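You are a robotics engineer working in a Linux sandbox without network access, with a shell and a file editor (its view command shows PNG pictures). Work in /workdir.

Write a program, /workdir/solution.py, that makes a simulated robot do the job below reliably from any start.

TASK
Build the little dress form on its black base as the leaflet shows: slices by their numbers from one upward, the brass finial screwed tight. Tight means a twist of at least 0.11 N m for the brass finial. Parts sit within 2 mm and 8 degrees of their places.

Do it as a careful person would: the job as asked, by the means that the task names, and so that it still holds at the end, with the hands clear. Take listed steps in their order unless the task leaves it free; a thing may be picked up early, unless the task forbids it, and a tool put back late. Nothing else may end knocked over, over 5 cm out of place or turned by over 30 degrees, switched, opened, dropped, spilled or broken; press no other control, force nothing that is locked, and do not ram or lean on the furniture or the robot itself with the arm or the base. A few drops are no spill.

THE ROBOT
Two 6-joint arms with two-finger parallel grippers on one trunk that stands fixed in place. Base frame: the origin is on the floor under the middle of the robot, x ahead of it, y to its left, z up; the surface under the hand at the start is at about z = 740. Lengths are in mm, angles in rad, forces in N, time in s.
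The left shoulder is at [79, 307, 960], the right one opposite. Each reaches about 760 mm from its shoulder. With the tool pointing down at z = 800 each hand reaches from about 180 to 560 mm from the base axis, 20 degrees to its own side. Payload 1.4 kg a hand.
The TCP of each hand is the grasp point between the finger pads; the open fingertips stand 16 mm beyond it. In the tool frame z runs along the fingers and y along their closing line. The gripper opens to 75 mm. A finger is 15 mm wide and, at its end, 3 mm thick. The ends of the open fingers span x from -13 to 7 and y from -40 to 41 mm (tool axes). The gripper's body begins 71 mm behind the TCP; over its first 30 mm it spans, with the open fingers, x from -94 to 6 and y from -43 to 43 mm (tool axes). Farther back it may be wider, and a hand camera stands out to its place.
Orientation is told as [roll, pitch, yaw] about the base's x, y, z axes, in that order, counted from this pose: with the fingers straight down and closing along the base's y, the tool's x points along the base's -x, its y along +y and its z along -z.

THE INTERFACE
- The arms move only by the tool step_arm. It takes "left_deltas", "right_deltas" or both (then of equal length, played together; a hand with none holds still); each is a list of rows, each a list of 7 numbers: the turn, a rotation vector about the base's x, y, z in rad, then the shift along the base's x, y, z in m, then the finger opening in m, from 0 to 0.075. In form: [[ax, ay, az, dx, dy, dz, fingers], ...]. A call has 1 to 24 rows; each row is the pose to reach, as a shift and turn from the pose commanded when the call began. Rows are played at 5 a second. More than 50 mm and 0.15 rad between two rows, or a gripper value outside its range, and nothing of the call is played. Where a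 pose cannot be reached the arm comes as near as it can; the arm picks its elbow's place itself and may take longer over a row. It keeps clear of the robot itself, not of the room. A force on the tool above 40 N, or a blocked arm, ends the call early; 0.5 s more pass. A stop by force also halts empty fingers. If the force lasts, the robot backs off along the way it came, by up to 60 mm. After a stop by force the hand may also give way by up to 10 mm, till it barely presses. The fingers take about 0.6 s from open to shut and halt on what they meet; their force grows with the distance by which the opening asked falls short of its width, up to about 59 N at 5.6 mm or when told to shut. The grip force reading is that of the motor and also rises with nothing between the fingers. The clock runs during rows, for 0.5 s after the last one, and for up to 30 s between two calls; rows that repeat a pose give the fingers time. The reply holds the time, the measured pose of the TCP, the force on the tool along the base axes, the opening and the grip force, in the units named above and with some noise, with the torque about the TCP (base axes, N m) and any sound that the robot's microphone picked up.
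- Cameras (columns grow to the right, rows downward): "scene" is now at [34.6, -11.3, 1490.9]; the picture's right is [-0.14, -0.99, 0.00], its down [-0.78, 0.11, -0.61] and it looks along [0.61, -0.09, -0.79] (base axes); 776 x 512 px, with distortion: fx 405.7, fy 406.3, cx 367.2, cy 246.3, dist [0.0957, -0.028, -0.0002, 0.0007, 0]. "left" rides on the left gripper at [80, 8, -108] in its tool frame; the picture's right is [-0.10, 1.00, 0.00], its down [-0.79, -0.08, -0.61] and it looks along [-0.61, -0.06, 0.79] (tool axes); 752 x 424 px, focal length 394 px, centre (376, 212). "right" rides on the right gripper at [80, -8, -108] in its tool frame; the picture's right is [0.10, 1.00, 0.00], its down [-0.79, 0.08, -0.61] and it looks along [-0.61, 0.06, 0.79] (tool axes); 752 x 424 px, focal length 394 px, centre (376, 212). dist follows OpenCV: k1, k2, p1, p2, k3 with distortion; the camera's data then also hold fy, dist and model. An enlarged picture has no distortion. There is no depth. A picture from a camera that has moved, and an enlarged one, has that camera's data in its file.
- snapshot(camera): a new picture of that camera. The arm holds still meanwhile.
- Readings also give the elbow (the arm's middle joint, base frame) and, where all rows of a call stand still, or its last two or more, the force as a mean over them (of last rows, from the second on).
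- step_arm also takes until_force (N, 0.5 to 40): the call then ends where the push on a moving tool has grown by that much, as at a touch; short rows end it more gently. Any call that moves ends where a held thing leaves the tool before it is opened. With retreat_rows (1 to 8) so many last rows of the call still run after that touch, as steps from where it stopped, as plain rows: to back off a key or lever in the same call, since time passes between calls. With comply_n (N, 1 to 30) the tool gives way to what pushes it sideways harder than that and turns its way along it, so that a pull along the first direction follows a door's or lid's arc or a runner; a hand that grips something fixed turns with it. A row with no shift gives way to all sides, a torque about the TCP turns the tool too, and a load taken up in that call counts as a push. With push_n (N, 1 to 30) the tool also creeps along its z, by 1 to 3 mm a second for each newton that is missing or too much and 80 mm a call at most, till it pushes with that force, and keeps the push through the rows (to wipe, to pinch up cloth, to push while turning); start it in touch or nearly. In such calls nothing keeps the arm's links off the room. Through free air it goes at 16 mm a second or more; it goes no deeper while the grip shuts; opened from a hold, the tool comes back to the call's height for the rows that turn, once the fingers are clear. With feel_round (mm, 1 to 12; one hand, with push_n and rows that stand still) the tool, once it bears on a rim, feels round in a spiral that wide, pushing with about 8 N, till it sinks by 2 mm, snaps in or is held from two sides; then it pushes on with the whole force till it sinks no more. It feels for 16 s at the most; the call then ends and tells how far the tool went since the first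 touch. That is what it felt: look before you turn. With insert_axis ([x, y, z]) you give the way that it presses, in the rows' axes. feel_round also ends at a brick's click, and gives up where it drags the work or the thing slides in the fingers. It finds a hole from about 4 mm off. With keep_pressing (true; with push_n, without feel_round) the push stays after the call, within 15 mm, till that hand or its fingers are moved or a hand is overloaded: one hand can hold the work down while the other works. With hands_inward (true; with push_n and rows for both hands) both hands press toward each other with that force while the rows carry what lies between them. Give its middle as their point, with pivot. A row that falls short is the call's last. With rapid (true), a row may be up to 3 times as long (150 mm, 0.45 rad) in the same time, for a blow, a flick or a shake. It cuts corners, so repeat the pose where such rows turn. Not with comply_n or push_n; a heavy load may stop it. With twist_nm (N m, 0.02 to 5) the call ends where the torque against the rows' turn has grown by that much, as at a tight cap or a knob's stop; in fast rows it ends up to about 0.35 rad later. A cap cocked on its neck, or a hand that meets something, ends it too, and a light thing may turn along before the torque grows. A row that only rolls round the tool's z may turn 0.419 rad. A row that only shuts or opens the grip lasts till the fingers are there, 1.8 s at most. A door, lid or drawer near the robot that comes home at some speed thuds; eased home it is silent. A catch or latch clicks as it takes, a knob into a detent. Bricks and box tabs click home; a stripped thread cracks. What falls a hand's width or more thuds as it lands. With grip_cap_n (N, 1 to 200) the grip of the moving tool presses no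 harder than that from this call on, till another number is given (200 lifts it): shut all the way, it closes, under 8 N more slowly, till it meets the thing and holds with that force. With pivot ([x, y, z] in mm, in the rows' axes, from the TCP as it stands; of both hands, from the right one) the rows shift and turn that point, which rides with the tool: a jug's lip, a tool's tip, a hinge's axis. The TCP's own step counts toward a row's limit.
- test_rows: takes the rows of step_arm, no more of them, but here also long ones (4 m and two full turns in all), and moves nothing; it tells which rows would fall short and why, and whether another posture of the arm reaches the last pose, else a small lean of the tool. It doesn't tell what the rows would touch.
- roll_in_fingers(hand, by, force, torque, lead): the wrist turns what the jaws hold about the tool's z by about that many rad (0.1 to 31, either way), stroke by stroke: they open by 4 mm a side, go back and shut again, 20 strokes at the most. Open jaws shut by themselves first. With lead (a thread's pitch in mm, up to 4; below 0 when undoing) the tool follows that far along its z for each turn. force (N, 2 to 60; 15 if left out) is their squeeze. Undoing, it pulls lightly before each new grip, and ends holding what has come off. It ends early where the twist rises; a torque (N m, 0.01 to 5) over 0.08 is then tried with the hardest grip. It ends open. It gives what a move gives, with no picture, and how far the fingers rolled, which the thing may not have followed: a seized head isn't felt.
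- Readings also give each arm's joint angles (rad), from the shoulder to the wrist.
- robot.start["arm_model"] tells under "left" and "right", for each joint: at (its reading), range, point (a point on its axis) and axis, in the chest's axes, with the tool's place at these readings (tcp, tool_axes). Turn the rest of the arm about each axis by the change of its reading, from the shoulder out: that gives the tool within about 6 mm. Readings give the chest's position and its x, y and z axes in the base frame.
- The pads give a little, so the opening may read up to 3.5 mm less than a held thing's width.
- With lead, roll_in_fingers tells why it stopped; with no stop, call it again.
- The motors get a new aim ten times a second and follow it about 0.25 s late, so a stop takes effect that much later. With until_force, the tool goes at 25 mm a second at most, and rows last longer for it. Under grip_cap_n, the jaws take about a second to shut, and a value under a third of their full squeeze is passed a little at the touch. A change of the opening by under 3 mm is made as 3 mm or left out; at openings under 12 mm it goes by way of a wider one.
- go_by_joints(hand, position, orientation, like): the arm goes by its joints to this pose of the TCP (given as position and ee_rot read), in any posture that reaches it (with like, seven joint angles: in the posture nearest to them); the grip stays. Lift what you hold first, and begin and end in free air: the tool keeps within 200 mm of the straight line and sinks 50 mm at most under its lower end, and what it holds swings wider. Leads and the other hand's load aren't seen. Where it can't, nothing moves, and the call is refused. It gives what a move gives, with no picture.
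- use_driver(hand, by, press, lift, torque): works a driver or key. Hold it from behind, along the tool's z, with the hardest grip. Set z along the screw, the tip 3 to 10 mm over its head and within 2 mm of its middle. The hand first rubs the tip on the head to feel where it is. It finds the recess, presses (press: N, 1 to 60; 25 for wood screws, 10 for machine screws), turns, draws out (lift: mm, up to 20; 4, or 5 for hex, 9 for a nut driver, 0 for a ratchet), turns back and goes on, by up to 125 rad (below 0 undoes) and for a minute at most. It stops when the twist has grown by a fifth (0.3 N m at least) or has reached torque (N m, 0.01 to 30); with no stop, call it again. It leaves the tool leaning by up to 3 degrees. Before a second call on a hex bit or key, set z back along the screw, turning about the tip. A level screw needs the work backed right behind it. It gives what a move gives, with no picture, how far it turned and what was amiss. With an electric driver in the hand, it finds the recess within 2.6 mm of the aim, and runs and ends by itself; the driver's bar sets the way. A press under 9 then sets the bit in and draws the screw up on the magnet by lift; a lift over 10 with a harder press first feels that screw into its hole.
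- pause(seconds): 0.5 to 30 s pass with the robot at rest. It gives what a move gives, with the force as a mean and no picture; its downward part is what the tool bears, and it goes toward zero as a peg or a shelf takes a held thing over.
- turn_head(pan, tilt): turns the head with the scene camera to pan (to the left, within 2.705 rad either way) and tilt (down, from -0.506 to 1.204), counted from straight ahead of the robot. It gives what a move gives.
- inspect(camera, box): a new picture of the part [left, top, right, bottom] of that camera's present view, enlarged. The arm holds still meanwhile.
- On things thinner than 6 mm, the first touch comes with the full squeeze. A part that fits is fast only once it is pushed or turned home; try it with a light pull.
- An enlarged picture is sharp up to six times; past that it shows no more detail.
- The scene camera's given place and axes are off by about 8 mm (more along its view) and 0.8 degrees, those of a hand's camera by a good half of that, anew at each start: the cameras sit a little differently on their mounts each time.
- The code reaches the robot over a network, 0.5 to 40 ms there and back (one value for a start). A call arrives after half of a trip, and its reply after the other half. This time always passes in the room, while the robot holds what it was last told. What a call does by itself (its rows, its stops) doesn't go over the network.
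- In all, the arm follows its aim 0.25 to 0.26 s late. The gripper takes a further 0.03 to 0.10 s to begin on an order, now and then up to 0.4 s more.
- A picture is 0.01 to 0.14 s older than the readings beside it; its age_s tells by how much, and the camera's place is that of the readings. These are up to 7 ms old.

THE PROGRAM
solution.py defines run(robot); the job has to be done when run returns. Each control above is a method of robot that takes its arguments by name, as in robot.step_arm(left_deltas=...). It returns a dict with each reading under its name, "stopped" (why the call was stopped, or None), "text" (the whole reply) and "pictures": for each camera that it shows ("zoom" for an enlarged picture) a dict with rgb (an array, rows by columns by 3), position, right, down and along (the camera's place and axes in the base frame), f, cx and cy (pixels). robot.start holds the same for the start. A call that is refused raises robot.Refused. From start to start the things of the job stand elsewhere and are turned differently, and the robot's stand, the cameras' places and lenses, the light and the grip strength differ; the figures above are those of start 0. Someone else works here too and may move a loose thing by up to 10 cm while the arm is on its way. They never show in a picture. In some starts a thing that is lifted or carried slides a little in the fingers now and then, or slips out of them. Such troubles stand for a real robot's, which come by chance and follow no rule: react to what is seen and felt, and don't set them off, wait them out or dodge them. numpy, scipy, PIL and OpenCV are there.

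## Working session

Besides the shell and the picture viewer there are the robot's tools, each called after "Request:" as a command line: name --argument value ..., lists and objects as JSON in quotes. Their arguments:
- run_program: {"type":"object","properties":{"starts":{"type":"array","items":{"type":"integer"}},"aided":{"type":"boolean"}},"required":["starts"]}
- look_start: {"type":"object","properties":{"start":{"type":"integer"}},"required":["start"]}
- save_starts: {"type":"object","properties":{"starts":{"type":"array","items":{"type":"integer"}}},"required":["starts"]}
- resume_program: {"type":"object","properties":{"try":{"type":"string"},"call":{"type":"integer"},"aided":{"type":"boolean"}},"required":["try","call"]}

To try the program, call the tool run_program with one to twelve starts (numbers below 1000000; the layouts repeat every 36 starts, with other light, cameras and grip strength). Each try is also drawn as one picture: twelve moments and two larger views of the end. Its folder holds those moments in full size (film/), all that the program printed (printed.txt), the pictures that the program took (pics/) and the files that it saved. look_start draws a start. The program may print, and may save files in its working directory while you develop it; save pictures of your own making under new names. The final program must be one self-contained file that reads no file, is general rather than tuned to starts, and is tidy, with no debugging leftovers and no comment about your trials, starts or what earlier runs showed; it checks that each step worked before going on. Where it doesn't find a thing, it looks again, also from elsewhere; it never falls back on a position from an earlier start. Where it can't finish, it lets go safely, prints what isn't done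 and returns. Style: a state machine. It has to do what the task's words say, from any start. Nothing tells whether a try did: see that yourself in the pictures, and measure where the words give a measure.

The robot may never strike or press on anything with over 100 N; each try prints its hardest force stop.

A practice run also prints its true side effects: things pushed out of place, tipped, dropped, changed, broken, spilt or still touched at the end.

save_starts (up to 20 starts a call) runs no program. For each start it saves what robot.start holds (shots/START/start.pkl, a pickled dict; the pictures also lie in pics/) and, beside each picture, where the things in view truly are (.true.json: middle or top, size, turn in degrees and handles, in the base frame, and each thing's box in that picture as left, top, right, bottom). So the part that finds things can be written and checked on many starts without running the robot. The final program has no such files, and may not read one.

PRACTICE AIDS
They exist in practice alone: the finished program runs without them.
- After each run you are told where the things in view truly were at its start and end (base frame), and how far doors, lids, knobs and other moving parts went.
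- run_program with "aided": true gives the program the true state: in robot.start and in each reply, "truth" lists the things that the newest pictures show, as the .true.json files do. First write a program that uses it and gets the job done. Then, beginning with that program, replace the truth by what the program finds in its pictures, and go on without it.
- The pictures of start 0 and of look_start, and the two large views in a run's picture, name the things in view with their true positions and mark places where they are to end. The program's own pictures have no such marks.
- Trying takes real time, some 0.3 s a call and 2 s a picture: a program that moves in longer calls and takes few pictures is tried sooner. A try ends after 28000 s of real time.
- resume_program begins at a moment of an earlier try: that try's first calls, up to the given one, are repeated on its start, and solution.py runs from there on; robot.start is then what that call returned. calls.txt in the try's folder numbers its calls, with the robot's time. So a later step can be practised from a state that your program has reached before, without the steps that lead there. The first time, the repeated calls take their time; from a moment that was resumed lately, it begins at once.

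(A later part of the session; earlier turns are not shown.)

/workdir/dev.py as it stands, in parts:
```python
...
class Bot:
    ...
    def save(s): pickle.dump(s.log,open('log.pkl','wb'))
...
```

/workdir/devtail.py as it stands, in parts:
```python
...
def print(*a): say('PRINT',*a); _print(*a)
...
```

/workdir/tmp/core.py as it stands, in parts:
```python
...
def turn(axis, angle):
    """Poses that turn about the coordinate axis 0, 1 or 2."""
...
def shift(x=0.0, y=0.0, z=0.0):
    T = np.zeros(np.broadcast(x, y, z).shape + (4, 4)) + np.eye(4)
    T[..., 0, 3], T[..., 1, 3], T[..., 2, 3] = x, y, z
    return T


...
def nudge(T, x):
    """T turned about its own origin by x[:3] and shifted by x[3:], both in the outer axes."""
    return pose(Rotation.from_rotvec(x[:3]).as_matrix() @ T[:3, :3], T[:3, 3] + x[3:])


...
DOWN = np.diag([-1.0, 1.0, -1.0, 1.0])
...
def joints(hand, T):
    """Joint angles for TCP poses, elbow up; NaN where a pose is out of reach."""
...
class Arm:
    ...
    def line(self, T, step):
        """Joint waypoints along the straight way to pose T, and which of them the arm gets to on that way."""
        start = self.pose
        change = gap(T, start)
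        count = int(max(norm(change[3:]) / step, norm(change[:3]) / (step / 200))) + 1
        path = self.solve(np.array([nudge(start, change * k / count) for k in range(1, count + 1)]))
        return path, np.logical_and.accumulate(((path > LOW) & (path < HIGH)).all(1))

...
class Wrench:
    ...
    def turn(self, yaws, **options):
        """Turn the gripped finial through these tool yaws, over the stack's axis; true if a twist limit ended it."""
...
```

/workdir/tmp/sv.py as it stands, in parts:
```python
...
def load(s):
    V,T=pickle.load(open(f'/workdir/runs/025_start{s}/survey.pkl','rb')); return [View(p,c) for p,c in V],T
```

```bash
cd /workdir; cat src/h_wrench.py src/f_gauge.py; cat devtail.py; cat tmp/t7.py
```

```text
# ---------------------------------------------------------------- turning the finial

WRENCH_PITCH = np.radians(55)
KNURL = 21.8  # the finial's width where it is gripped


def knurl_grip(point, yaw):
    return shift(*point) @ pinch((0, 0, 9.0), yaw, WRENCH_PITCH, 5.0)


def stroke_range(room, arm):
    """The tool yaws, the lowest and the highest, between which an arm can turn the finial in one grip."""
    yaws = np.radians(np.arange(-120, 121, 3))
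    Q = arm.solve(np.array([knurl_grip(room.seat("finial")[:3, 3] + 3 * UP, yaw) for yaw in yaws]))
    runs = ndimage.label((slack(Q) > 0.14) & (room.clearance(arm, Q, room.posts(), 42, tips=False) > 3))[0]
    yaws = yaws[runs == np.bincount(runs, runs > 0).argmax()] if runs.any() else np.zeros(1)
    spare = max(yaws[-1] - yaws[0] - 1.9, 0) / 2
    return yaws[0] + spare, yaws[-1] - spare


class Wrench:
    """An arm that grips the finial from the side and swings round it."""

    def __init__(self, arm, span, top):
        self.arm, (self.low, self.high) = arm, span
        self.top, self.rise, self.yaw = top, 6.5, self.low  # the disc's top, the finial's height over it, the tool's yaw
        self.centres = {}  # where this arm finds the axis of the undisturbed stack, by the tool's yaw

    @property
    def point(self):
        return self.top[:3, 3] + self.rise * UP

    @property
    def bearing(self):
        return np.arctan2(self.top[1, 3], self.top[0, 3])

    @property
    def hides_top(self):
        """Whether the hand stands between the head and the stack."""
        return abs(self.yaw - self.bearing) < 0.6

    @property
    def aside(self):
        """The end of the stroke at which the head sees the stack best."""
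        return max(self.low, self.high, key=lambda yaw: abs(yaw - self.bearing))

    def centre(self, yaw):
        yaws = sorted(self.centres)
        return np.array([np.interp(yaw, yaws, axis) for axis in np.array([self.centres[y] for y in yaws]).T])

    def path(self, yaw, step, change=np.zeros(3)):
        shares = np.linspace(0, 1, int(abs(yaw - self.yaw) / step) + 2)[1:]
        return self.arm.solve(np.array([knurl_grip(self.point + t * change, self.yaw + t * (yaw - self.yaw)) for t in shares]))

    def measure(self):
        """Find the top of the stack and the finial on it."""
        view = self.arm.look(self.top[:3, 3] - 8 * UP, 44)
        view.covers.append((SHAPE["finial"], shift(z=self.rise) @ self.top))
        below = view.find(TOP, self.top, weights([0.01, 0.01, 0.05], 2.5), 7, turn(2, [-0.3, -0.15, 0, 0.15]))
        view.covers[-1] = TOP, below.pose
        above = view.find(SHAPE["finial"], below.pose @ shift(z=self.rise), weights(0.01, [0.3, 0.3, 2]), 3)
        if min(below.quality, above.quality) < 0.33:
            raise Trouble("the finial is not to be seen on its stud")
        self.top = standing(*below.pose[:2, 3], heading(below.pose), below.pose[2, 3])
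        self.rise = above.pose[2, 3] - below.pose[2, 3]

    def swing(self, yaw):
        """Go round the finial with open jaws and look at it from there."""
        change = self.centre(yaw) - self.centre(self.yaw) if self.centres else np.zeros(3)
        self.arm.follow(self.path(yaw, 0.12, change), exact=True)
        self.top, self.yaw = shift(*change) @ self.top, yaw
        self.measure()

    def take(self, yaw, force, within=1.6):
        self.swing(yaw)
        self.arm.settle(knurl_grip(self.point, yaw), within, scale=(15, 15, 10, 1, 1, 0.8))
        self.arm.grip(KNURL, force)

    def recentre(self, offset, heading):
        """Take in how the head sees the top: this far off the base's axis and turned to this heading."""
        error = self.top[:3, 3] - offset - self.centre(self.yaw)
        self.centres = {yaw: centre + error for yaw, centre in self.centres.items()}
        self.top = standing(*self.top[:2, 3], heading, self.top[2, 3])

    def centre_top(self):
        """Push the top, with the finial in the grip, onto the base's axis."""
        for _ in range(3):
            self.measure()
            change = (self.centre(self.yaw) - self.top[:3, 3]) * [1, 1, 0]
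            if norm(change) < 0.5:
                return
            self.arm.settle(shift(*change) @ self.arm.pose, 0.4, scale=(10, 10, 10, 1, 1, 0.4), tries=2)

    def release(self):
        self.arm.jaws(42)

    def turn(self, yaws, **options):
        """Turn the gripped finial through these tool yaws, over the stack's axis; true if a twist limit ended it."""
        path = []
        for yaw in yaws:
            change = (self.centre(yaw) - self.top[:3, 3]) * [1, 1, 0] + (self.centre(yaw) - self.centre(self.yaw)) * UP
            steps = self.path(yaw, 0.08, change)
            path += [*steps, steps[-1]]
            self.top, self.yaw = shift(*change) @ self.top, yaw
        stopped = self.arm.follow(path, free=False, **options)
        if stopped:
            self.yaw = heading(self.arm.pose @ DOWN)
            self.top = shift(*self.centre(self.yaw) - self.top[:3, 3]) @ self.top
        return stopped


# ---------------------------------------------------------------- measuring a held part against the stack

ALIGNING = np.array([18, 18, 15, 1, 1, 0.35])  # how much each error counts when a part is lined up with its peg


class Gauge:
    """Tracks the held part against the top of the stack, with the holder's camera and, from the side, the watcher's."""

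    def __init__(self, arm, watcher, shape, top, side_top, twist):
        self.arm, self.watcher, self.shape = arm, watcher, shape
        self.top, self.side_top = top, side_top  # the seat as each of the two arms knows it
        self.twist, self.spread, self.below = twist, np.eye(3) * 1.5 ** 2, None

    @property
    def goal(self):
        return self.top @ self.twist

    @property
    def error(self):
        """The nudge that takes the seat to the held part."""
        return gap(self.arm.held, self.goal)

    def fuse(self, place, scatter):
        surprise = place - self.top[:3, 3]
        excess = max(1.0, surprise @ inv(self.spread + scatter) @ surprise / 16)
        gain = self.spread @ inv(self.spread + scatter * excess)
        self.top = shift(*gain @ surprise) @ self.top
        self.spread = self.spread - gain @ self.spread

    def measure(self, apart=True):
        """The error, measured anew; the stack's height is only taken while the part is apart from it."""
        arm, part = self.arm, SHAPE[self.arm.load[0]]
        self.spread = self.spread + np.eye(3) * 0.8 ** 2
        middle, radius = (arm.held[:3, 3] + self.top[:3, 3]) / 2, max(part.radius + 4, 34)
        view = arm.look(middle, radius)
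        arm.follow_load(view)
        if apart:
            fit = view.find(self.shape, self.top, weights([0.008, 0.008, 0.02], 1.5), 3)
            self.fuse(fit.pose[:3, 3], view.scatter(fit))
        side = self.watcher.look(middle, radius)
        across = shift(*self.side_top[:3, 3] - self.top[:3, 3])
        side.covers += [(shape, across @ T) for shape, T in view.covers]
        if apart:
            self.below = side.find(self.shape, self.side_top, weights([0.008, 0.008, 0.02], 1.0), 3)
        below = self.below
        side.covers.append((self.shape, below.pose))
        above = side.find(part, shift(*below.pose[:3, 3] - self.top[:3, 3]) @ arm.held, weights(0.015, 2.0), 5)
        self.fuse(arm.held[:3, 3] - above.pose[:3, 3] + below.pose[:3, 3], side.scatter(above) + side.scatter(below))
        return self.error

    def hover(self, height, aside=(0, 0)):
        self.arm.glide(shift(*aside, height) @ self.goal @ inv(self.arm.load[1]), 10, True)

    def align(self, height, aside, floor=-np.inf):
        """Bring the held part to this height over its seat and this far aside; false if it is found below the floor."""
        target = np.r_[0, 0, 0, aside, height]
        self.hover(height + 1, aside)
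        for tried in range(6):
            error = self.measure()
            if error[5] < floor or norm((error - target) * ALIGNING) < 0.75 + 0.08 * tried:
                break
            self.arm.settle(shift(*target[3:]) @ self.goal, 0.64, self.arm.load[1], ALIGNING, 5)
        return error[5] >= floor

    def sink(self, height, aside=(0, 0)):
        """Lower the held part towards this height; returns the height that it gets to."""
        self.arm.glide(shift(*np.r_[aside, height] - self.error[3:]) @ self.arm.pose, 3, True, False)
        return self.measure(apart=False)[5]

    def released(self, name):
        """What each camera that sees the released part makes of it: the nudge from its seat to it."""
        shape = SHAPE[name]
        for arm, top in ((self.arm, self.top), (self.watcher, self.below.pose if self.below else self.side_top)):
            goal = top @ self.twist
            fit = arm.look(apply(goal, shape.middle), shape.radius + 14).find(shape, goal, weights(0.04, [2, 2, 4]), 12)
            if fit.quality > 0.35:
                yield gap(fit.pose, goal)




# ---- dev tail
import pickle as _pk, time as _tm, traceback as _tb, io as _io
np.set_printoptions(precision=1,suppress=True,linewidth=200)
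LOG=[]; FITS=[]; STATE=dict(n=0,pic=0,clock=0.,truth=None)
_SL={(87,56):1,(87,57):2,(86,57):3,(81,54):4,(67,44):5,(70,45):6,(76,53):7,(79,55):8,(87,52):9}
_NM={'bun foot':'foot','turned stem':'stem','hem plate':'hem','shoulder piece':'shoulder','form neck':'neck','neck disc':'disc','brass finial':'finial','form base':'base'}
def tname(t): return 'slice %d'%_SL.get((int(t['size'][0]),int(t['size'][1])),0) if t['name']=='form slice' else _NM.get(t['name'])
def tr(*names): return ' '.join('%s%s y%d t%s'%(tname(t),np.array(t['centre'],int),t['yaw'],t.get('tilt')) for t in STATE['truth'] or [] if tname(t) in names)
class _Rec:
    def __init__(s,r): s.r=r; s.start=r.start; s.Refused=r.Refused
    def __getattr__(s,name):
        def f(**k):
            r=getattr(s.r,name)(**k); STATE['n']+=1; STATE['clock']=r.get('clock',STATE['clock'])
            for p in r.get('pictures',{}).values(): STATE['pic']+=1; p['pic']=STATE['pic']
            if 'truth' in r and r['truth']: STATE['truth']=r['truth']
            LOG.append(dict(n=STATE['n'],name=name,args=k,r={a:b for a,b in r.items() if a!='pictures'},pics={c:{a:b for a,b in p.items() if a!='rgb'} for c,p in r.get('pictures',{}).items()}))
            for l in r.get('text','').split('\n'):
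                if any(w in l for w in ('sound','heard','click','thud','crack','reach','stopped','microph','left the','slip')): say('TEXT',l)
            return r
        return f
_out=open('dev.txt','w')
def say(*a): _print('%d|%d|%.0f'%(STATE['n']+globals().get('N0',0),STATE['pic'],STATE['clock']),*a,file=_out,flush=True)
_print=print
def print(*a): say('PRINT',*a); _print(*a)
_vi=View.__init__
def _init(s,picture,*a,**k): _vi(s,picture,*a,**k); s.pic=picture.get('pic',0)
View.__init__=_init
def _name(shape): return next((k for k,v in [*SHAPE.items(),*OUTLINE.items(),('top',TOP),('socket',SOCKET)] if v is shape),getattr(shape,'name','fingers'))
def _wrap(fn):
    def g(s,shape,*a,**k):
        STATE['depth']=STATE.get('depth',0)+1
        try: r=fn(s,shape,*a,**k)
        finally: STATE['depth']-=1
        if not STATE['depth'] and not STATE.get('mute'): FITS.append(dict(pic=s.pic,name=_name(shape),pose=r.pose,q=r.quality,info=r.information,length=r.length,camera=s.camera,f=s.f,c=s.centre,px=s.outline(shape,r.pose)[1].astype(np.float32),covers=[(_name(c),T) for c,T in s.covers],width=STATE.get('width'),args=a))
        return r
    return g
View.fit=_wrap(View.fit); View.find=_wrap(View.find)
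_fg=fingers
def fingers(w): STATE['width']=w; return _fg(w)
_st=stack
def stack(n): s=_st(n); s.name='stack%d'%n; return s
def _after(cls,name,log):
    fn=getattr(cls,name)
    def g(s,*a,**k):
        n=len(FITS); c=STATE['n']
        try: r=fn(s,*a,**k)
        except Exception: say(' x',name,*['%.0f'%(100*f['q']) for f in FITS[n:]]); raise
        t=log(s,r,FITS[n:],*a)
        if t: say(' '+name,*['%.0f'%(100*f['q']) for f in FITS[n:]],*t)
        return r
    setattr(cls,name,g)
def _d(e): return np.degrees(e[:3]),e[3:]
_after(Arm,'sight',lambda s,r,F,sh,T,w,*a:(s.hand[0],w,*_d(gap(max(F,key=lambda f:f['q'])['pose'],T))))
_after(Arm,'find_fingers',lambda s,r,F:(r,s.mount[:3,3]))
_after(Arm,'grip',lambda s,r,F,*a:(s.width,*a,*[f['q'].__round__(2) for f in FITS[-1:]]))
_fl=Arm.follow_load
def _follow(s,v,loose=False):
    H=s.load[1]; n=len(FITS); _fl(s,v,loose); d=gap(inv(H)@s.load[1],np.eye(4))
    if loose or norm(d[3:])>1 or norm(d[:3])>.03: say(' inhand',*['%.0f'%(100*f['q']) for f in FITS[n:]],*_d(d))
Arm.follow_load=_follow
_after(Gauge,'measure',lambda s,r,F:(*_d(r),'dv',(s.arm.held-F[-3]['pose'])[:3,3]-(F[-1]['pose']-F[-2]['pose'])[:3,3]) if len(F)>3 else ('down',r[3:]))
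_after(Gauge,'sink',lambda s,r,F,h,*a:('STUCK',h,r) if r>h+3 else 0)
_rl=Gauge.released
def _released(s,n):
    for e in _rl(s,n): say(' released %.0f'%(100*FITS[-1]['q']),*_d(e),tr(n)); yield e
Gauge.released=_released
_after(Wrench,'measure',lambda s,r,F:('yaw %.0f'%np.degrees(s.yaw),s.top[:3,3],'tw %.0f rise %.2f'%(np.degrees(heading(s.top))+90,s.rise),tr('finial','neck')))
_after(Wrench,'turn',lambda s,r,F,y:(r,'yaw %.0f'%np.degrees(s.yaw),s.arm.readings[s.arm.hand+'_wrist_force'],s.arm.readings[s.arm.hand+'_torque']) if r or len(y)>1 else 0)
def _offsets():
    T={tname(t):t for t in STATE['truth'] or []}; out=[]
    for k in ORDER:
        if k not in T: continue
        t=T[k]; P=SHAPE[k].points; m=(P.min(0)+P.max(0))/2; y=np.radians(t['yaw']); c=np.array(t['centre'][:2])-(turn(2,y)[:2,:2]@m[:2])
        out.append('%s%s:%.0f,%.0f,%d'%(k[0],k[-1],*c%100,t['yaw']+90))
    return out[-9::2]
_after(Head,'posture',lambda s,r,F,*a:(r[0][:2],'%.1f'%np.degrees(r[1]),*_offsets()))
_se=search
def search(eye,*a):
    STATE['mute']=1
    try: r=_se(eye,*a)
    finally: STATE['mute']=0
    say(' search',getattr(eye,'hand','head'),*['%s%s:%.0f'%(f.name[0],f.name[-1],100*f.score)+(str(f.pose[:2,3].round()) if len(r)<5 else '') for f in r]); return r
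class _P(_pk.Pickler):
    def persistent_id(s,o):
        if isinstance(o,_Rec): return 'robot'
        if isinstance(o,type) and globals().get(o.__name__) is o: return o.__name__
def _dump(job,state):
    for x in [job.head]+job.arms: x.lens=dict(x.lens,rgb=np.zeros(x.lens['rgb'].shape[:2]+(0,)))
    for k in ('pictures','truth'): job.arms[0].readings.pop(k,0)
    with open('st_%d_%s_%s.pkl'%(STATE['n']+globals().get('N0',0),job.name.replace(' ',''),state),'wb') as f: _P(f).dump(job)
def _state(name):
    fn=getattr(Job,name)
    def g(s):
        if name in ('choose','carry','thread','engage','screw','tighten','straighten','recover','calibrate','find_key'): _dump(s,name)
        if name in ('pick','put_down','carry'): m=s.move; say('==' if name=='pick' else '--',name,s.name,s.arm.hand,np.degrees([heading(m.grip.pose@DOWN),lean(m.grip.pose@DOWN)]).round(),m.final,'%.1f'%m.cost,'tilt %.0f'%np.degrees(lean(m.goal)),(s.room.loose[s.name] if name=='pick' else m.goal)[:2,3].round())
        elif name not in ('choose','replan','insert','seat','check'): say('--',name)
        try: return fn(s)
        except Exception as e:
            if not isinstance(e,Trouble): say(_tb.format_exc()[-600:])
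            raise
    setattr(Job,name,g)
for _n in 'begin survey calibrate choose pick find_key replan stage put_down carry insert seat check offer thread engage screw tighten straighten finish recover give_up'.split():
    if hasattr(Job,_n): _state(_n)
_run=run
def run(robot):
    t=_tm.time(); robot=_Rec(robot)
    try:
        if 'RESUME' in globals():
            u=_pk.Unpickler(open(RESUME,'rb')); u.persistent_load=lambda k: robot if k=='robot' else globals()[k]; job=u.load()
            globals().get('patch',lambda j:0)(job); job.run(getattr(job,globals().get('FROM') or RESUME[:-4].split('/')[-1].split('_',3)[3]))
        else: _run(robot)
    except Exception: say(_tb.format_exc()); print('CRASH',_tb.format_exc()[-700:])
    finally: _pk.dump((LOG,FITS),open('log.pkl','wb')); say('real',round(_tm.time()-t),'cpu',round(_tm.process_time()))
from ldst import *
np.set_printoptions(precision=1,suppress=True,linewidth=200)
run=sys.argv[1]
for f in states(run)[::4]:
    j=ldst(f); print(f.split('st_')[-1][:14].ljust(14),*[(a.grit*10).round().astype(int).tolist() for a in j.arms[:1]])
L,F=pickle.load(open(f'/workdir/runs/{run}/log.pkl','rb'))
for a,b in zip(sys.argv[2::2],sys.argv[3::2]):
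  q0=None
  for e in L[int(a)-1:int(b)]:
    r=e['r']
    if 'right_position' not in r or e['name']!='step_arm': continue
    q=np.delete(r['right_joint angles'],2)*1000; q0=q if q0 is None else q0
    print(e['n'],len(e['args'].get('right_deltas',[])),np.array(r['right_position']),(q-q0).round().astype(int),np.array(r['right_wrist_force']).round(),r['right_opening'])
  print(q0)
```

```bash
cd /workdir; cat src/a_geometry.py; cat src/g_survey.py
```

```text
"""Build the dress form: survey the table, stack the parts in the leaflet's order, screw on the finial.

Lengths are in mm and angles in rad; a pose is a 4 x 4 matrix. A part's own frame has its origin at the
bottom of its axis, x along its long side and -y towards its front.
"""
import itertools
from contextlib import suppress
from dataclasses import dataclass

import cv2
import numpy as np
from scipy import ndimage
from scipy.spatial import ConvexHull
from scipy.spatial.transform import Rotation

TABLE = 740.0
UP = np.array([0.0, 0.0, 1.0])


class Trouble(Exception):
    """A step did not work; the state machine decides what to do about it."""


# ---------------------------------------------------------------- geometry

def turn(axis, angle):
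    """Poses that turn about the coordinate axis 0, 1 or 2."""
    angle = np.asarray(angle, float)
    T = np.zeros(angle.shape + (4, 4))
    i, j = (axis + 1) % 3, (axis + 2) % 3
    T[..., axis, axis] = T[..., 3, 3] = 1
    T[..., i, i] = T[..., j, j] = np.cos(angle)
    T[..., j, i] = np.sin(angle)
    T[..., i, j] = -T[..., j, i]
    return T


def shift(x=0.0, y=0.0, z=0.0):
    T = np.zeros(np.broadcast(x, y, z).shape + (4, 4)) + np.eye(4)
    T[..., 0, 3], T[..., 1, 3], T[..., 2, 3] = x, y, z
    return T


def pose(R, p):
    T = np.eye(4)
    T[:3, :3], T[:3, 3] = R, p
    return T


def inv(T):
    return np.linalg.inv(T)


def apply(T, points):
    return np.asarray(points, float) @ T[:3, :3].T + T[:3, 3]


def norm(v):
    return np.linalg.norm(v, axis=-1)


def unit(v):
    return v / (norm(v)[..., None] + 1e-12)


def wrap(angle):
    return (angle + np.pi) % (2 * np.pi) - np.pi


def nudge(T, x):
    """T turned about its own origin by x[:3] and shifted by x[3:], both in the outer axes."""
    return pose(Rotation.from_rotvec(x[:3]).as_matrix() @ T[:3, :3], T[:3, 3] + x[3:])


def gap(T, origin):
    """The nudge that takes origin to T."""
    return np.r_[Rotation.from_matrix(T[:3, :3] @ origin[:3, :3].T).as_rotvec(), T[:3, 3] - origin[:3, 3]]


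def heading(T):
    return np.arctan2(T[1, 0], T[0, 0])


def lean(T):
    return np.arccos(np.clip(T[2, 2], -1, 1))


def standing(x, y, yaw, z=TABLE):
    return shift(x, y, z) @ turn(2, yaw)


def weights(turns, shifts):
    """The information matrix of a pose that is known to these standard deviations."""
    return np.diag(1 / np.square(np.r_[np.broadcast_to(turns, 3), np.broadcast_to(shifts, 3)]))


# ---------------------------------------------------------------- kinematics

SIDE = {"right": 1, "left": -1}
LOW = np.array([-2.583, -1.535, 0.035, -1.535, 0.035, -2.059])
HIGH = np.array([3.019, 2.059, 3.054, 1.535, 3.106, 2.059])
DOWN = np.diag([-1.0, 1.0, -1.0, 1.0])
WRIST_TO_TCP = np.array([-44.0, 0.0, -166.34])
JOINT_AXES = (2, 1, 1, 1, 0, 2)


def shoulder(hand):
    return np.array([60.0, -300.0 * SIDE[hand], 960.0])


def tool(yaw, pitch):
    """A tool orientation with level jaws; with pitch the fingers point ahead and the camera sinks."""
    return turn(2, yaw) @ turn(1, -np.asarray(pitch)) @ DOWN


def chain(hand, q):
    """The frames of the six joints and of the TCP."""
    s, half = SIDE[hand], np.pi / 2
    angles = (s * q[..., 0], q[..., 1], q[..., 2] - half, q[..., 3] - half, s * (half - q[..., 4]), -s * q[..., 5])
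    links = (shoulder(hand), (20, 0, 0), (0, 0, 264), (245, 0, 60), (0, 0, -74), (0, 0, 0))
    frames = []
    for axis, angle, link in zip(JOINT_AXES, angles, links):
        step = turn(axis, angle)
        step[..., :3, 3] = link
        frames.append(frames[-1] @ step if frames else step)
    return frames + [frames[-1] @ shift(*WRIST_TO_TCP) @ DOWN]


def jacobian(hand, frames, point):
    """Turn and shift of a point that rides with the tool, for each joint."""
    s = SIDE[hand]
    axes = np.stack([f[..., :3, a] * sign for f, a, sign in zip(frames, JOINT_AXES, (s, 1, 1, 1, -s, -s))], -2)
    origins = np.stack([f[..., :3, 3] for f in frames[:6]], -2)
    return np.concatenate([axes, np.cross(axes, point[..., None, :] - origins)], -1).swapaxes(-1, -2)


def joints(hand, T):
    """Joint angles for TCP poses, elbow up; NaN where a pose is out of reach."""
    s, upper, fore = SIDE[hand], 264.0, np.hypot(245, 60)
    W = (T @ DOWN)[..., :3, :3]
    wrist = T[..., :3, 3] - W @ WRIST_TO_TCP - shoulder(hand)
    azimuth = np.arctan2(wrist[..., 1], wrist[..., 0])
    M = turn(2, -azimuth)[..., :3, :3] @ W
    pitch = np.arctan2(M[..., 0, 2], M[..., 2, 2])
    r = norm(wrist[..., :2]) - 20 + 74 * np.sin(pitch)
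    z = wrist[..., 2] + 74 * np.cos(pitch)
    d = np.hypot(r, z)
    cosine = np.where(d < upper + fore - 1, (upper ** 2 + d ** 2 - fore ** 2) / (2 * upper * d), np.nan)
    lift = np.arctan2(r, z) - np.arccos(np.clip(cosine, -1, 1))
    slope = np.arctan2(60, 245) - np.arctan2(z - upper * np.cos(lift), r - upper * np.sin(lift))
    return np.stack([s * azimuth, lift, slope - lift + np.pi / 2, pitch - slope + np.pi / 2,
                     np.pi / 2 + s * np.arcsin(np.clip(M[..., 1, 2], -1, 1)),
                     -s * np.arctan2(M[..., 1, 0], M[..., 1, 1])], -1)


def slack(q):
    """How far joint angles are from the ends of their ranges and from a stretched elbow."""
    low = np.maximum(LOW, [-9, -9, 0.42, -9, 0.2, -9])
    high = np.minimum(HIGH, [9, 9, 9, 9, 2.94, 9])
    return np.nan_to_num(np.minimum(q - low, high - q).min(-1), nan=-9.0)


# ---------------------------------------------------------------- surveying the table with the scene camera

CELL = 3.0
GRID = np.stack(np.meshgrid(np.arange(150, 1100, CELL), np.arange(-1000, 1000, CELL), TABLE + 4, indexing="ij"), -1)[:, :, 0]
IN_REACH = np.min([norm(GRID - shoulder(hand)) for hand in SIDE], 0) < 850
LARGE = 16000.0  # a blob of more square mm than this is no single part
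ALL_ROUND = turn(2, np.radians(np.arange(0, 360, 15)))
DIRECTIONS = turn(2, 2.39996 * np.arange(150)) @ turn(1, np.arccos(np.linspace(1, -1, 150)))  # evenly over the sphere
RECOGNISED = 0.42  # the least score with which a part is taken for found
SURE = 0.62  # the score that leaves no doubt
NUMERALS = (  # as printed on the slices: a bit for each square mm, a word for each row
    "070 0f0 3f0 770 670 070 070 070 070 070 070 070 070 070 7ff 7ff",
    "020 1fc 3fe 70e 70e 00e 00e 01c 078 0f0 1e0 3c0 380 780 7fe 7fe",
    "060 3fc 3fe 70e 20e 00e 01c 0f8 0fc 01e 00e 60e 70e 7fe 3fc 1f8",
    "010 03c 07c 07c 0dc 0dc 19c 39c 31c 61c e1f fff fff 01c 01c 01c",
    "3fc 3fe 3fc 300 700 700 7fc 7fe 78e 00f 007 007 70e 79e 3fc 0f0",
    "000 000 000 3e0 660 600 c00 fe0 e60 e30 630 666 3e6 000 000 000",
    "7fe 7ff 7fe 00e 00c 01c 038 038 070 070 0e0 0e0 0e0 1c0 1c0 1c0",
    "0f0 3fc 39e 70e 70e 70e 39c 1f8 3fc 70e 70e 706 70e 78e 3fc 0f0",
    "000 000 000 3c0 660 e60 c30 670 7f0 330 060 666 7c6 000 000 000")


@dataclass
class Find:
    name: str
    score: float
    pose: np.ndarray
    view: View
    eye: np.ndarray
    fallen: bool = False

    @property
    def place(self):
        return self.pose if self.fallen else laid_flat(self.name, self.pose, self.eye)


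def legibility(view, name, T):
    """How well the top of a slice at pose T shows its number on both sides of the peg."""
    ink = np.float32([[int(bit) for bit in f"{int(row, 16):012b}"] for row in NUMERALS[SLICES.index(name)].split()])
    x, y = np.meshgrid(np.arange(-28.5, 29), np.arange(9.5, -10, -1))
    face = view.sample(view.tones(), view.project(apply(T, np.stack([x, y, 0 * x + HEIGHT[name]], -1)))).mean(2)
    match = cv2.matchTemplate(-face, cv2.GaussianBlur(np.pad(ink, 1), (0, 0), 0.5), cv2.TM_CCOEFF_NORMED)
    return max(0.0, match[:, :3].max() + match[:, -3:].max()) / 2


def silhouette(view, things):
    """The pixels that things, given as (shape, pose), cover."""
    mask = np.zeros(view.rgb.shape[:2], np.uint8)
    for shape, T in things:
        for piece in shape.pieces:
            cv2.fillConvexPoly(mask, cv2.convexHull(view.project(apply(T, piece)).round().astype(np.int32)), 1)
    return mask > 0


def laid_flat(name, T, eye):
    """The resting pose that looks most like T from the eye."""
    flat = turn(2, heading(T @ inv(resting(name)))) @ resting(name)
    middle, wanted = apply(T, SHAPE[name].middle), apply(flat, SHAPE[name].middle)
    return shift(*eye + (middle - eye) * (wanted[2] - eye[2]) / (middle[2] - eye[2]) - wanted) @ flat


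def appraise(view, name, fit, known=()):
    """A fit's score: how well it meets the edges, fills the blob that the known things leave and shows its number."""
    green, shape = view.tint(1, 0), OUTLINE[name]
    thing = view.brass() > 0.5 if shape.knurled else green < np.percentile(green, 80) - 0.13
    inside = silhouette(view, [(shape, fit.pose)])
    around = cv2.distanceTransform(np.uint8(~inside), cv2.DIST_L2, 3) < 5 * view.scale(fit.pose)
    overlap = (thing & inside).sum() / max(1, (thing & around & ~silhouette(view, known) | inside).sum())
    facing = unit(view.eye - fit.pose[:3, 3]) @ fit.pose[:3, 2]
    share = 0.4 + 0.7 * legibility(view, name, fit.pose) if name in SLICES and facing > 0.25 else 1.0
    if name in KEYED and facing < -0.25:
        share = 0.9
    return share * np.sqrt(fit.quality) * overlap ** 2


def reversed_(name, T):
    """The pose with a part's front and back changed over."""
    return shift(*apply(T, SHAPE[name].middle * [2, 2, 0]) - T[:3, 3]) @ T @ turn(2, np.pi)


def recognise(view, point, width, names):
    """A find for each part that might, at rest on the table, make a blob of this half width."""
    for name in names:
        shape, rest = OUTLINE[name], resting(name)
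        if not width - 22 < np.ptp(shape.points[:, 1]) / 2 < 2 * width + 6:
            continue
        prior = laid_flat(name, shift(*point - apply(rest, shape.middle)) @ rest, view.eye)
        turns = inv(rest) @ ALL_ROUND[:1 if name in ("neck", "disc") else None] @ rest
        fits = [view.find(shape, prior, weights([0.015, 0.015, 0.15], [8, 8, 6]), 8 + shape.radius / 3, turns)]
        if name in KEYED:
            fits.append(view.find(shape, reversed_(name, fits[0].pose), weights([0.015, 0.015, 0.05], 5), 4))
        for fit in fits:
            yield Find(name, appraise(view, name, fit), fit.pose, view, view.eye)


def recognise_fallen(view, point, name, known):
    """The best find of a part that lies near a point in any posture, on the table or on the known things."""
    shape, trust = OUTLINE[name], weights(0.25, 10)
    rolls = ALL_ROUND[:1 if name in TURNED else 12]
    starts = []
    for T in (DIRECTIONS[:, None] @ rolls).reshape(-1, 4, 4):
        T = grounded(name, T)
        middle = apply(T, shape.middle)
        T = shift(*view.eye + (point - view.eye) * (middle[2] - view.eye[2]) / (point[2] - view.eye[2]) - middle) @ T
        starts.append(view.slide(shape, T, 8 + 0.6 * shape.radius, max(0.8, shape.radius / 25)))

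    def best(poses, reaches):
        fits = [view.fit(shape, T, T, trust, reaches + (1.2, 0.8, 0.5, 0.35, 0.35)) for T in poses]
        return max((Find(name, appraise(view, name, fit, known), fit.pose, view, view.eye, True) for fit in fits),
                   key=lambda find: find.score)

    starts = [T for _, T in sorted(starts, key=lambda start: -start[0])[:20]]
    find = best(starts + [reversed_(name, T) for T in starts if name not in TURNED], (3, 3, 2, 2))
    upended = find.pose @ shift(z=HEIGHT[name]) @ turn(0, np.pi)
    turns = ALL_ROUND[::1 if name in TURNED else 12] if name in KEYED else WOBBLES
    return best(np.concatenate([find.pose @ turns, upended @ turns]), (2,))


class Chart:
    """A plan of the table, made from one wide picture: where its top shows and where something stands on it."""

    def __init__(self, view):
        self.view, self.pixels = view, view.project(GRID)
        shown = view.inside(self.pixels, 1)
        green = np.where(shown, view.sample(view.tint(1, 0), self.pixels), -1)
        usual = np.percentile(green[shown & (GRID[..., 0] < 800)], 80)
        nearby = ndimage.maximum_filter(ndimage.uniform_filter(green, 7), 45)
        labels = ndimage.label(ndimage.binary_opening(green > np.clip(nearby, usual - 0.1, usual) - 0.12))[0]
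        areas = np.bincount(labels[labels > 0], minlength=1)
        self.bare = (areas > areas.max() / 8)[labels]
        top = self.bare.astype(np.uint8)
        self.top = cv2.fillConvexPoly(top, cv2.convexHull(cv2.findNonZero(top)), 1) > 0 if top.any() else self.bare

    def behind(self, covers):
        """The cells that shapes, given as (shape, pose), hide."""
        return self.view.sample(np.float32(silhouette(self.view, covers)), self.pixels) > 0.5

    def blobs(self, known):
        """The middle cells and half widths of what stands on the table beside the known cells; lone things first."""
        things = ndimage.binary_opening(self.top & ~self.bare & ~ndimage.binary_dilation(known), iterations=2)
        depth = ndimage.gaussian_filter(ndimage.distance_transform_edt(things) * CELL, 1.0)
        labels = ndimage.label(things)[0]
        large = np.bincount(labels.ravel()) * CELL ** 2 > LARGE
        peaks = (depth == ndimage.maximum_filter(depth, 9)) & (depth > 4) & (depth < 75) & IN_REACH
        return sorted(((cell, depth[cell]) for cell in zip(*np.nonzero(peaks))),
                      key=lambda blob: (large[labels[blob[0]]], -blob[1]))

    def furnish(self, room):
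        """Tell the room of the large things on the table, of what may stand beyond it and of its free top."""
        def distance(cells):
            return ndimage.distance_transform_edt(~cells) * CELL

        def fence(cells, height):
            points = GRID[cells & ~ndimage.binary_erosion(cells) & IN_REACH, :2]
            points = points[np.unique((points // 20).astype(int), axis=0, return_index=True)[1]]
            return np.c_[points, np.full((len(points), 2), [8, TABLE + height])]

        depth = GRID[..., :2] @ room.base[:2, 1]
        depth -= depth[self.top].min()
        things = ndimage.binary_opening(self.top & ~self.bare & (distance(self.behind(room.covers())) > 25), iterations=3)
        labels = ndimage.label(things)[0]
        large = [labels == k for k in np.nonzero(np.bincount(labels.ravel()) * CELL ** 2 > LARGE)[0] if k]
        fences = [fence(cells, 260 if depth[cells].max() > depth[self.top].max() - 120 else 80) for cells in large]
        beyond = distance(self.top)
        fences += [fence((abs(beyond - away) < CELL) & (depth > 170), height) for away, height in ((44, 112), (100, 260))]
        room.fixtures = np.concatenate(fences)
        free = (distance(sum(large, ~self.top)) > 55) & (norm(GRID[..., :2] - room.base[:2, 3]) < 480) & IN_REACH
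        room.spots = GRID[::10, ::10, :2][free[::10, ::10]]


def search(eye, names, wanted, covers, lost=None):
    """Look at the blobs that the covers leave unexplained till the wanted parts are found; eye is the head or an arm.

    A lost part, given as its name and its last place, is sought near there, in any posture.
    """
    chart, views, found = Chart(eye.look()), [], {}
    known = chart.behind(covers + chart.view.covers)
    blobs = chart.blobs(known)[:45]
    if lost:
        blobs = sorted((blob for blob in blobs if norm((GRID[blob[0]] - lost[1])[:2]) < 330),
                       key=lambda blob: norm((GRID[blob[0]] - lost[1])[:2]))[:8]
    for cell, width in blobs:
        if all(name in found and found[name].score > SURE for name in wanted):
            break
        if known[cell]:
            continue
        point, border = GRID[cell], 1.5 * SHAPE[lost[0]].radius + 8 if lost else 1.5 * width + 18
        view = next((view for view in views if view.inside(view.project(point), border * view.scale(shift(*point)))), None)
        if view is None:
            view = eye.look(point, max(70, border + 3))
            views.append(view)
        finds = list(recognise(view, point, width, names))
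        if lost and max([find.score for find in finds], default=0) < 0.78:
            find = recognise_fallen(view, point, lost[0], covers)
            off = gap(find.pose, laid_flat(find.name, find.pose, find.eye))
            find.fallen = abs(lean(find.pose) - lean(resting(find.name))) > 0.07 or abs(off[5]) > 14
            find.score *= 0.93
            finds.append(find)
        best = max(finds, key=lambda find: find.score, default=None)
        if best and best.score > (found[best.name].score if best.name in found else RECOGNISED):
            found[best.name] = best
            known |= chart.behind([(SHAPE[best.name], best.pose)])
    return list(found.values())


class Head:
    """The scene camera."""

    def __init__(self, robot):
        self.robot, self.lens, self.fix = robot, robot.start["pictures"]["scene"], np.eye(4)

    @property
    def camera(self):
        return camera_pose(self.lens) @ self.fix

    def aim(self, pan, tilt):
        self.robot.turn_head(pan=pan, tilt=tilt)
        self.lens = self.robot.snapshot(camera="scene")["pictures"]["scene"]

    def look(self, point=(500, 0, TABLE), radius=2000.0):
        box = zoom_box(self.lens, self.camera, point, radius)
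        return View(self.robot.inspect(camera="scene", box=box)["pictures"]["zoom"], self.camera)

    def level(self, finds):
        """Correct the camera's height and lean, and the finds with it, so that the parts stand flat on the table."""
        rows, vague = [0, 1, 5], weights(0.05, 30)
        total, pull = weights(0.014, 10)[np.ix_(rows, rows)], np.zeros(3)
        for find in finds:
            fit = find.view.fit(OUTLINE[find.name], find.pose, find.pose, vague, (0.8, 0.5, 0.35, 0.35))
            x, y = fit.pose[:2, 3] - self.camera[:2, 3]
            rate = np.array([[1, 0, 0], [0, 1, 0], [y, -x, 1]])
            trust = inv(inv(fit.information / 4 + vague)[np.ix_(rows, rows)] + np.diag([0.005, 0.005, 2.0]) ** 2)
            total += rate.T @ trust @ rate
            pull += rate.T @ trust @ gap(laid_flat(find.name, fit.pose, self.camera[:3, 3]), fit.pose)[rows]
        change = np.zeros(6)
        change[rows] = np.linalg.solve(total, pull)
        self.fix = inv(camera_pose(self.lens)) @ nudge(self.camera, change)
        for find in finds:
            find.pose, find.eye = self.camera @ inv(find.view.camera) @ find.pose, self.camera[:3, 3]

    def posture(self, room):
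        """How the top of the finished stack stands against the base: its sideways offset and its twist."""
        seat, trust = room.seat("finial"), weights([0.004, 0.004, 0.3], [4, 4, 0.05])
        view = self.look(room.base[:3, 3], 75)
        view.covers = room.covers()
        base = view.find(SHAPE["base"], room.base, trust, 6)
        view = self.look(apply(seat, [0, 0, -25]), 65)
        view.covers = [(SHAPE["finial"], seat)]
        top = view.find(TOP, seat, trust, 12, turn(2, np.radians(np.arange(-80, 41, 8))))
        if top.quality < FAINT:
            raise Trouble("the top of the form is not to be seen")
        origin = base.pose if base.quality > FOUND else room.base
        return (top.pose - origin)[:3, 3] * [1, 1, 0], wrap(heading(top.pose) - heading(origin))
```

```bash
cd /workdir/tmp; cat ldst.py; python3 t7.py 039_start2 | head -30; cd ..; cat lg.sh ev.py; ./lg.sh 039_start2 | grep -n "slice 7" | head
```

```text
import pickle,sys,glob,numpy as np
exec(open('/workdir/tmp/core.py').read())
def ldst(f):
    u=pickle.Unpickler(open(f,'rb')); u.persistent_load=lambda k: None if k=='robot' else globals()[k]; return u.load()
def states(run): return sorted(glob.glob(f'/workdir/runs/{run}*/st_*.pkl'),key=lambda f:int(f.split('st_')[-1].split('_')[0]))
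19_foot_calibr [[10, 10, 10, 10, 10, 10], [10, 10, 10, 10, 10, 10]]
96_stem_carry. [[10, 10, 12, 10, 12, 11], [12, 12, 11, 9, 12, 12]]
137_hem_choose [[10, 10, 12, 10, 12, 11], [12, 12, 11, 9, 13, 13]]
207_slice1_cho [[10, 11, 12, 10, 14, 12], [18, 12, 11, 8, 13, 13]]
247_slice1_cho [[10, 15, 12, 10, 22, 12], [22, 12, 16, 14, 11, 14]]
365_slice3_cho [[9, 15, 15, 10, 22, 15], [22, 11, 11, 12, 7, 11]]
442_slice5_cho [[9, 15, 15, 10, 20, 19], [22, 10, 10, 12, 7, 11]]
543_slice7_cho [[9, 16, 14, 11, 17, 19], [22, 10, 12, 16, 11, 9]]
590_slice7_rec [[8, 16, 14, 10, 22, 18], [22, 7, 16, 12, 11, 10]]
624_slice7_cho [[8, 16, 14, 11, 22, 18], [22, 7, 12, 8, 10, 10]]
655_slice7_cho [[8, 16, 14, 11, 20, 18], [22, 6, 11, 7, 9, 9]]
734_slice8_car [[7, 15, 15, 12, 21, 17], [22, 7, 19, 6, 9, 10]]
874_shoulder_c [[7, 13, 17, 10, 22, 15], [22, 8, 13, 18, 22, 13]]
955_neck_choos [[7, 14, 16, 12, 18, 17], [22, 8, 14, 18, 19, 16]]
1014_disc_carr [[7, 14, 16, 12, 18, 17], [22, 7, 14, 18, 19, 17]]
1117_finial_th [[7, 14, 17, 12, 16, 15], [22, 8, 20, 19, 16, 15]]
1154_finial_en [[7, 12, 22, 12, 16, 20], [22, 17, 20, 19, 12, 11]]
1191_finial_re [[7, 12, 21, 12, 19, 19], [22, 18, 20, 19, 12, 11]]
1227_finial_ch [[7, 12, 20, 12, 20, 18], [22, 15, 20, 19, 12, 12]]
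1292_finial_en [[7, 12, 19, 12, 21, 18], [21, 12, 20, 19, 12, 12]]
1330_finial_re [[7, 12, 20, 12, 20, 17], [22, 15, 20, 19, 12, 12]]
1366_finial_ch [[7, 12, 17, 12, 20, 17], [22, 12, 20, 19, 12, 12]]
1431_finial_en [[7, 12, 18, 12, 19, 14], [22, 12, 20, 19, 11, 12]]
#!/bin/bash
# lg.sh RUN[_startN] [from call] [to call] [grep -v pattern]: compact dev log
d=$(ls -d /workdir/runs/$1* | tail -1); grep -v -e "${4:-zzzz}" -e '^ *[~^]*$' $d/dev.txt | awk -F'|' -v a=${2:-0} -v b=${3:-99999} '$1+0>=a && $1+0<=b' | cut -c1-170 | sed 's/  */ /g; s/\[ /[/g; s/\([0-9]\)\.\([] ]\)/\1\2/g; s/ \]/]/g; s/-0\([] ]\)/0\1/g'
# ev.py RUN: verdict for each start of a run from its dev log
import sys,glob,re
for d in sorted(glob.glob(f'/workdir/runs/{sys.argv[1]}*'),key=lambda d:int(d.split('start')[-1])):
    L=open(d+'/dev.txt').read().split('\n'); P=[l for l in L if ' posture' in l]
    print(d.split('_')[-1],'t',L[-2].split('|')[-1],'stuck',sum('STUCK' in l for l in L),'postures',len(P),P[-1].split('posture')[1] if P else '')
    for l in L:
        if 'PRINT' in l and 'Built' not in l or 'heard' in l or 'Error' in l: print('   ',l[:125])
191:545|228|732 == pick slice 7 right [110 40] True 0.0 tilt 0 [623 -266]
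192:547|229|736 sight 87 r slice 7 [-0.1 0.1 0.1] [-1.3 -1.1 -1.6]
193:549|230|738 sight 85 r slice 7 [-0.2 -0.1 -0.3] [-0.1 -4.9 -0.8]
195:564|231|758 PRINT slice 7: the jaws shut to 0.0 mm on something 21.5 mm wide
199:571|234|766 == pick slice 7 right [110 40] True 0.4 tilt 0 [617 -273]
200:573|235|772 sight 86 r slice 7 [-0.1 -0.1 -0.3] [-0.1 -1.6 -0.4]
201:575|236|773 sight 86 r slice 7 [0 0 -0.3] [0.2 -2.3 -0.7]
203:590|237|793 PRINT slice 7: the jaws shut to 0.0 mm on something 21.5 mm wide
208:603|241|842 == pick slice 7 right [110 40] True 0.8 tilt 0 [610 -280]
209:605|242|848 sight 89 r slice 7 [-0.1 -0.1 -0.2] [-2.6 1 0.3]
```

```bash
cd /workdir/tmp; cat > t8.py <<'E'
from ldst import *
np.set_printoptions(precision=1,suppress=True,linewidth=220)
run=sys.argv[1]; hand=sys.argv[2]
L,F=pickle.load(open(f'/workdir/runs/{run}/log.pkl','rb'))
C=None; out=[]
for e in L:
    r=e['r']; a=e['args']
    if e['name']=='go_by_joints' and a['hand']==hand:
        ro,pi,ya=a['orientation']; C=shift(*a['position'])@turn(2,ya)@turn(1,pi)@turn(0,ro)@DOWN; rows=[C]
    elif e['name']=='step_arm' and hand+'_deltas' in a:
        rows=[nudge(C,np.array(d[:6])*[1,1,1,1000,1000,1000]) for d in a[hand+'_deltas']]; C=rows[-1]
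    else: continue
    ro,pi,ya=r[hand+'_ee_rot']; P=shift(*r[hand+'_position'])@turn(2,ya)@turn(1,pi)@turn(0,ro)@DOWN
    out.append(dict(n=e['n'],name=e['name'],rows=joints(hand,np.array(rows)),qp=joints(hand,P),qj=np.array(r[hand+'_joint angles']),stopped=r['stopped'],text=r['text'],P=P))
if __name__=='__main__':
  print(L[0]['r'].get('chest position'),L[0]['r'].get('chest axes'))
  for a,b in zip(sys.argv[3::2],sys.argv[4::2]):
    last=None
    for o in out:
        if int(a)<=o['n']<=int(b):
            q=np.delete(o['qj'],2); I=lambda v:np.nan_to_num(v*1000).round().astype(int)
            print(o['n'],len(o['rows']),'moved',I(q-last) if last is not None else '','push-lead',I(o['rows'][-2 if len(o['rows'])>1 else -1]-q),'end',I(o['rows'][-1]-q),'qp-qj',I(o['qp']-q),'j3',o['qj'][2]); last=q
    print(last)
E
python3 t8.py 039_start2 right 545 566
```

```text
[0.0, 0.1, 960.0] [[1.0, -0.0001, 0.0], [0.0001, 1.0, 0.0], [0.0, 0.0, 1.0]]
546 13 moved  push-lead [  6 -54  23  12 -55 -53] end [ 18  11 -23 -16  23  30] qp-qj [ 0 -1 -1  1 -2  0] j3 0.0
548 4 moved [ -14  190 -147  -52   19   18] push-lead [ -1 -37  19  -3   4  -5] end [ -4   7 -18  -8   4  -5] qp-qj [ 0  0  0  0 -1 -2] j3 0.0
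550 6 moved [ -14   98 -110   22  -12  -25] push-lead [ -4  12 -11  31 -36 -19] end [  5 -27  14  -1 -17  -2] qp-qj [ 0 -1  2 -1 -1  1] j3 0.0
552 4 moved [ 0 -2 -1 11  0  5] push-lead [ 20 -51  -5  39  -6  14] end [ 11 -18  -5  12  -6  -1] qp-qj [ 1  0  0 -1  0 -1] j3 0.0
553 4 moved [  0   0   0   0 -16  -1] push-lead [  4 -55  25   4 -34  -5] end [  4 -22   2   4 -16  -5] qp-qj [ 0  0 -1  0  0  0] j3 0.0
554 4 moved [  0   0 -25  17  -7   0] push-lead [  4 -16 -11  36 -34  -5] end [  4 -16  11   8 -15  -5] qp-qj [-1  1  0  2 -1 -1] j3 0.0
555 4 moved [ 0  2  0 13  2 17] push-lead [  3 -17  31  28  -9  13] end [  3 -17   8   0  -9  -3] qp-qj [ 0 -1  0 -1  3  1] j3 0.0
556 4 moved [  0   5 -14   8  -2 -14] push-lead [  3  19   7  36 -34 -22] end [  3 -17   7   9 -15  -7] qp-qj [-1  1  1  0  1  1] j3 0.0
557 4 moved [ 0  0  0 16 -3 -2] push-lead [  3 -16  25  27 -36 -22] end [  3 -16   2   0 -16  -7] qp-qj [ 0  1  0  1 -2  0] j3 0.0
558 4 moved [  0  10 -15  19   1   2] push-lead [  4  13   9  18 -10  13] end [  4 -23   9  -8 -10  -3] qp-qj [ 0  0  1 -1 -1  0] j3 0.0
559 4 moved [ 0 -1 -7  0  0  0] push-lead [  4 -52  31   1  -8  17] end [  4 -20   8   1  -8   1] qp-qj [ 1 -1  1 -1  1  1] j3 0.0
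560 4 moved [ -2  14 -21  25   0   0] push-lead [ 6  7 15 19 -7 -5] end [  6 -29  15  -6  -7  -5] qp-qj [ 1 -2  1 -1 -1 -1] j3 0.0
561 4 moved [ 0 -2  0  0  0  7] push-lead [  5 -58  34   1  -8  17] end [  5 -26  10   1  -8   1] qp-qj [ 1  1 -1  1 -1  1] j3 0.0
562 4 moved [  2   0 -49  40   0  11] push-lead [  2 -17  15  10  -8  12] end [  2 -17  37 -15  -8  -4] qp-qj [-1  1  0 -2  0 -1] j3 0.0
563 4 moved [-2 16  0  0  0 -2] push-lead [ 5  5 51 -1 -7 -4] end [  5 -31  27  -1  -7  -4] qp-qj [ 1 -1  0 -1  1  1] j3 0.0
564 2 moved [ 0  0  0 -4  0  2] push-lead [  5 -31  27   3  -7  -6] end [  5 -31  27   3  -7  -6] qp-qj [ 1 -1  1 -1 -1 -2] j3 0.0
565 2 moved [0 0 0 0 0 0] push-lead [  5 -31  27   3  -7  -6] end [  5 -31  27   3  -7  -6] qp-qj [ 1 -1  0  0 -1 -2] j3 0.0
566 4 moved [   9 -187  146   32   18   12] push-lead [ 14 -12  -1  14   2   7] end [ 17 -57  34  26   3  10] qp-qj [0 0 1 0 1 0] j3 0.0
[0.1 0.8 1.5 0.2 1.7 0.2]
```

```bash
cd /workdir/tmp; cat > t9.py <<'E'
import sys,subprocess
from ldst import *
from PIL import Image,ImageDraw
def load(run,hand):
    L,F=pickle.load(open(f'/workdir/runs/{run}/log.pkl','rb'))
    C=None; out=[]
    for e in L:
        r=e['r']; a=e['args']
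        if e['name']=='go_by_joints' and a['hand']==hand:
            ro,pi,ya=a['orientation']; C=shift(*a['position'])@turn(2,ya)@turn(1,pi)@turn(0,ro)@DOWN; rows=[C]
        elif e['name']=='step_arm' and hand+'_deltas' in a and C is not None:
            rows=[nudge(C,np.array(d[:6])*[1,1,1,1000,1000,1000]) for d in a[hand+'_deltas']]; C=rows[-1]
        else: continue
        out.append(dict(n=e['n'],name=e['name'],rows=joints(hand,np.array(rows)),q=np.delete(r[hand+'_joint angles'],2),stopped=r['stopped'],text=r['text']))
    return out
if __name__=='__main__':
  runs=sys.argv[1:]; W,H=500,130
  im=Image.new('RGB',(W*len(runs),H*6),'white'); d=ImageDraw.Draw(im)
  for k,run in enumerate(runs):
    run,hand=(run.split(':')+['right'])[:2]
    out=load(run,hand); N=out[-1]['n']
    for j in range(6):
        for v in (-60,-30,0,30,60): d.line([(k*W,j*H+H/2-v),(k*W+W-10,j*H+H/2-v)],fill='black' if v==0 else 'lightgray')
        d.text((k*W,j*H),f'{run} J{j+1} N={N}',fill='black')
    for p,o in zip(out,out[1:]):
        x=k*W+o['n']/N*(W-10)
        if o['name']=='go_by_joints': d.line([(x,0),(x,H*6)],fill='green'); continue
        R=o['rows']
        if len(R)<4 or abs(R[-2]-R[-3]).max()>1e-4: continue
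        lead=(R[-2]-o['q'])*1000; mv=(o['q']-p['q'])*1000
        for j in range(6):
            last=R[-2][j]-(R[-5][j] if len(R)>4 else p['rows'][-1][j])
            if abs(mv[j])>5 and last*mv[j]>0 and np.isfinite(lead[j]):
                y=j*H+H/2-np.clip(lead[j],-64,64); d.ellipse([x-1.5,y-1.5,x+1.5,y+1.5],fill='red' if mv[j]>0 else 'blue')
  im.save('m1.png')
E
python3 t9.py 039_start2 039_start4 039_start10 039_start0
```

```text
(no output)
```

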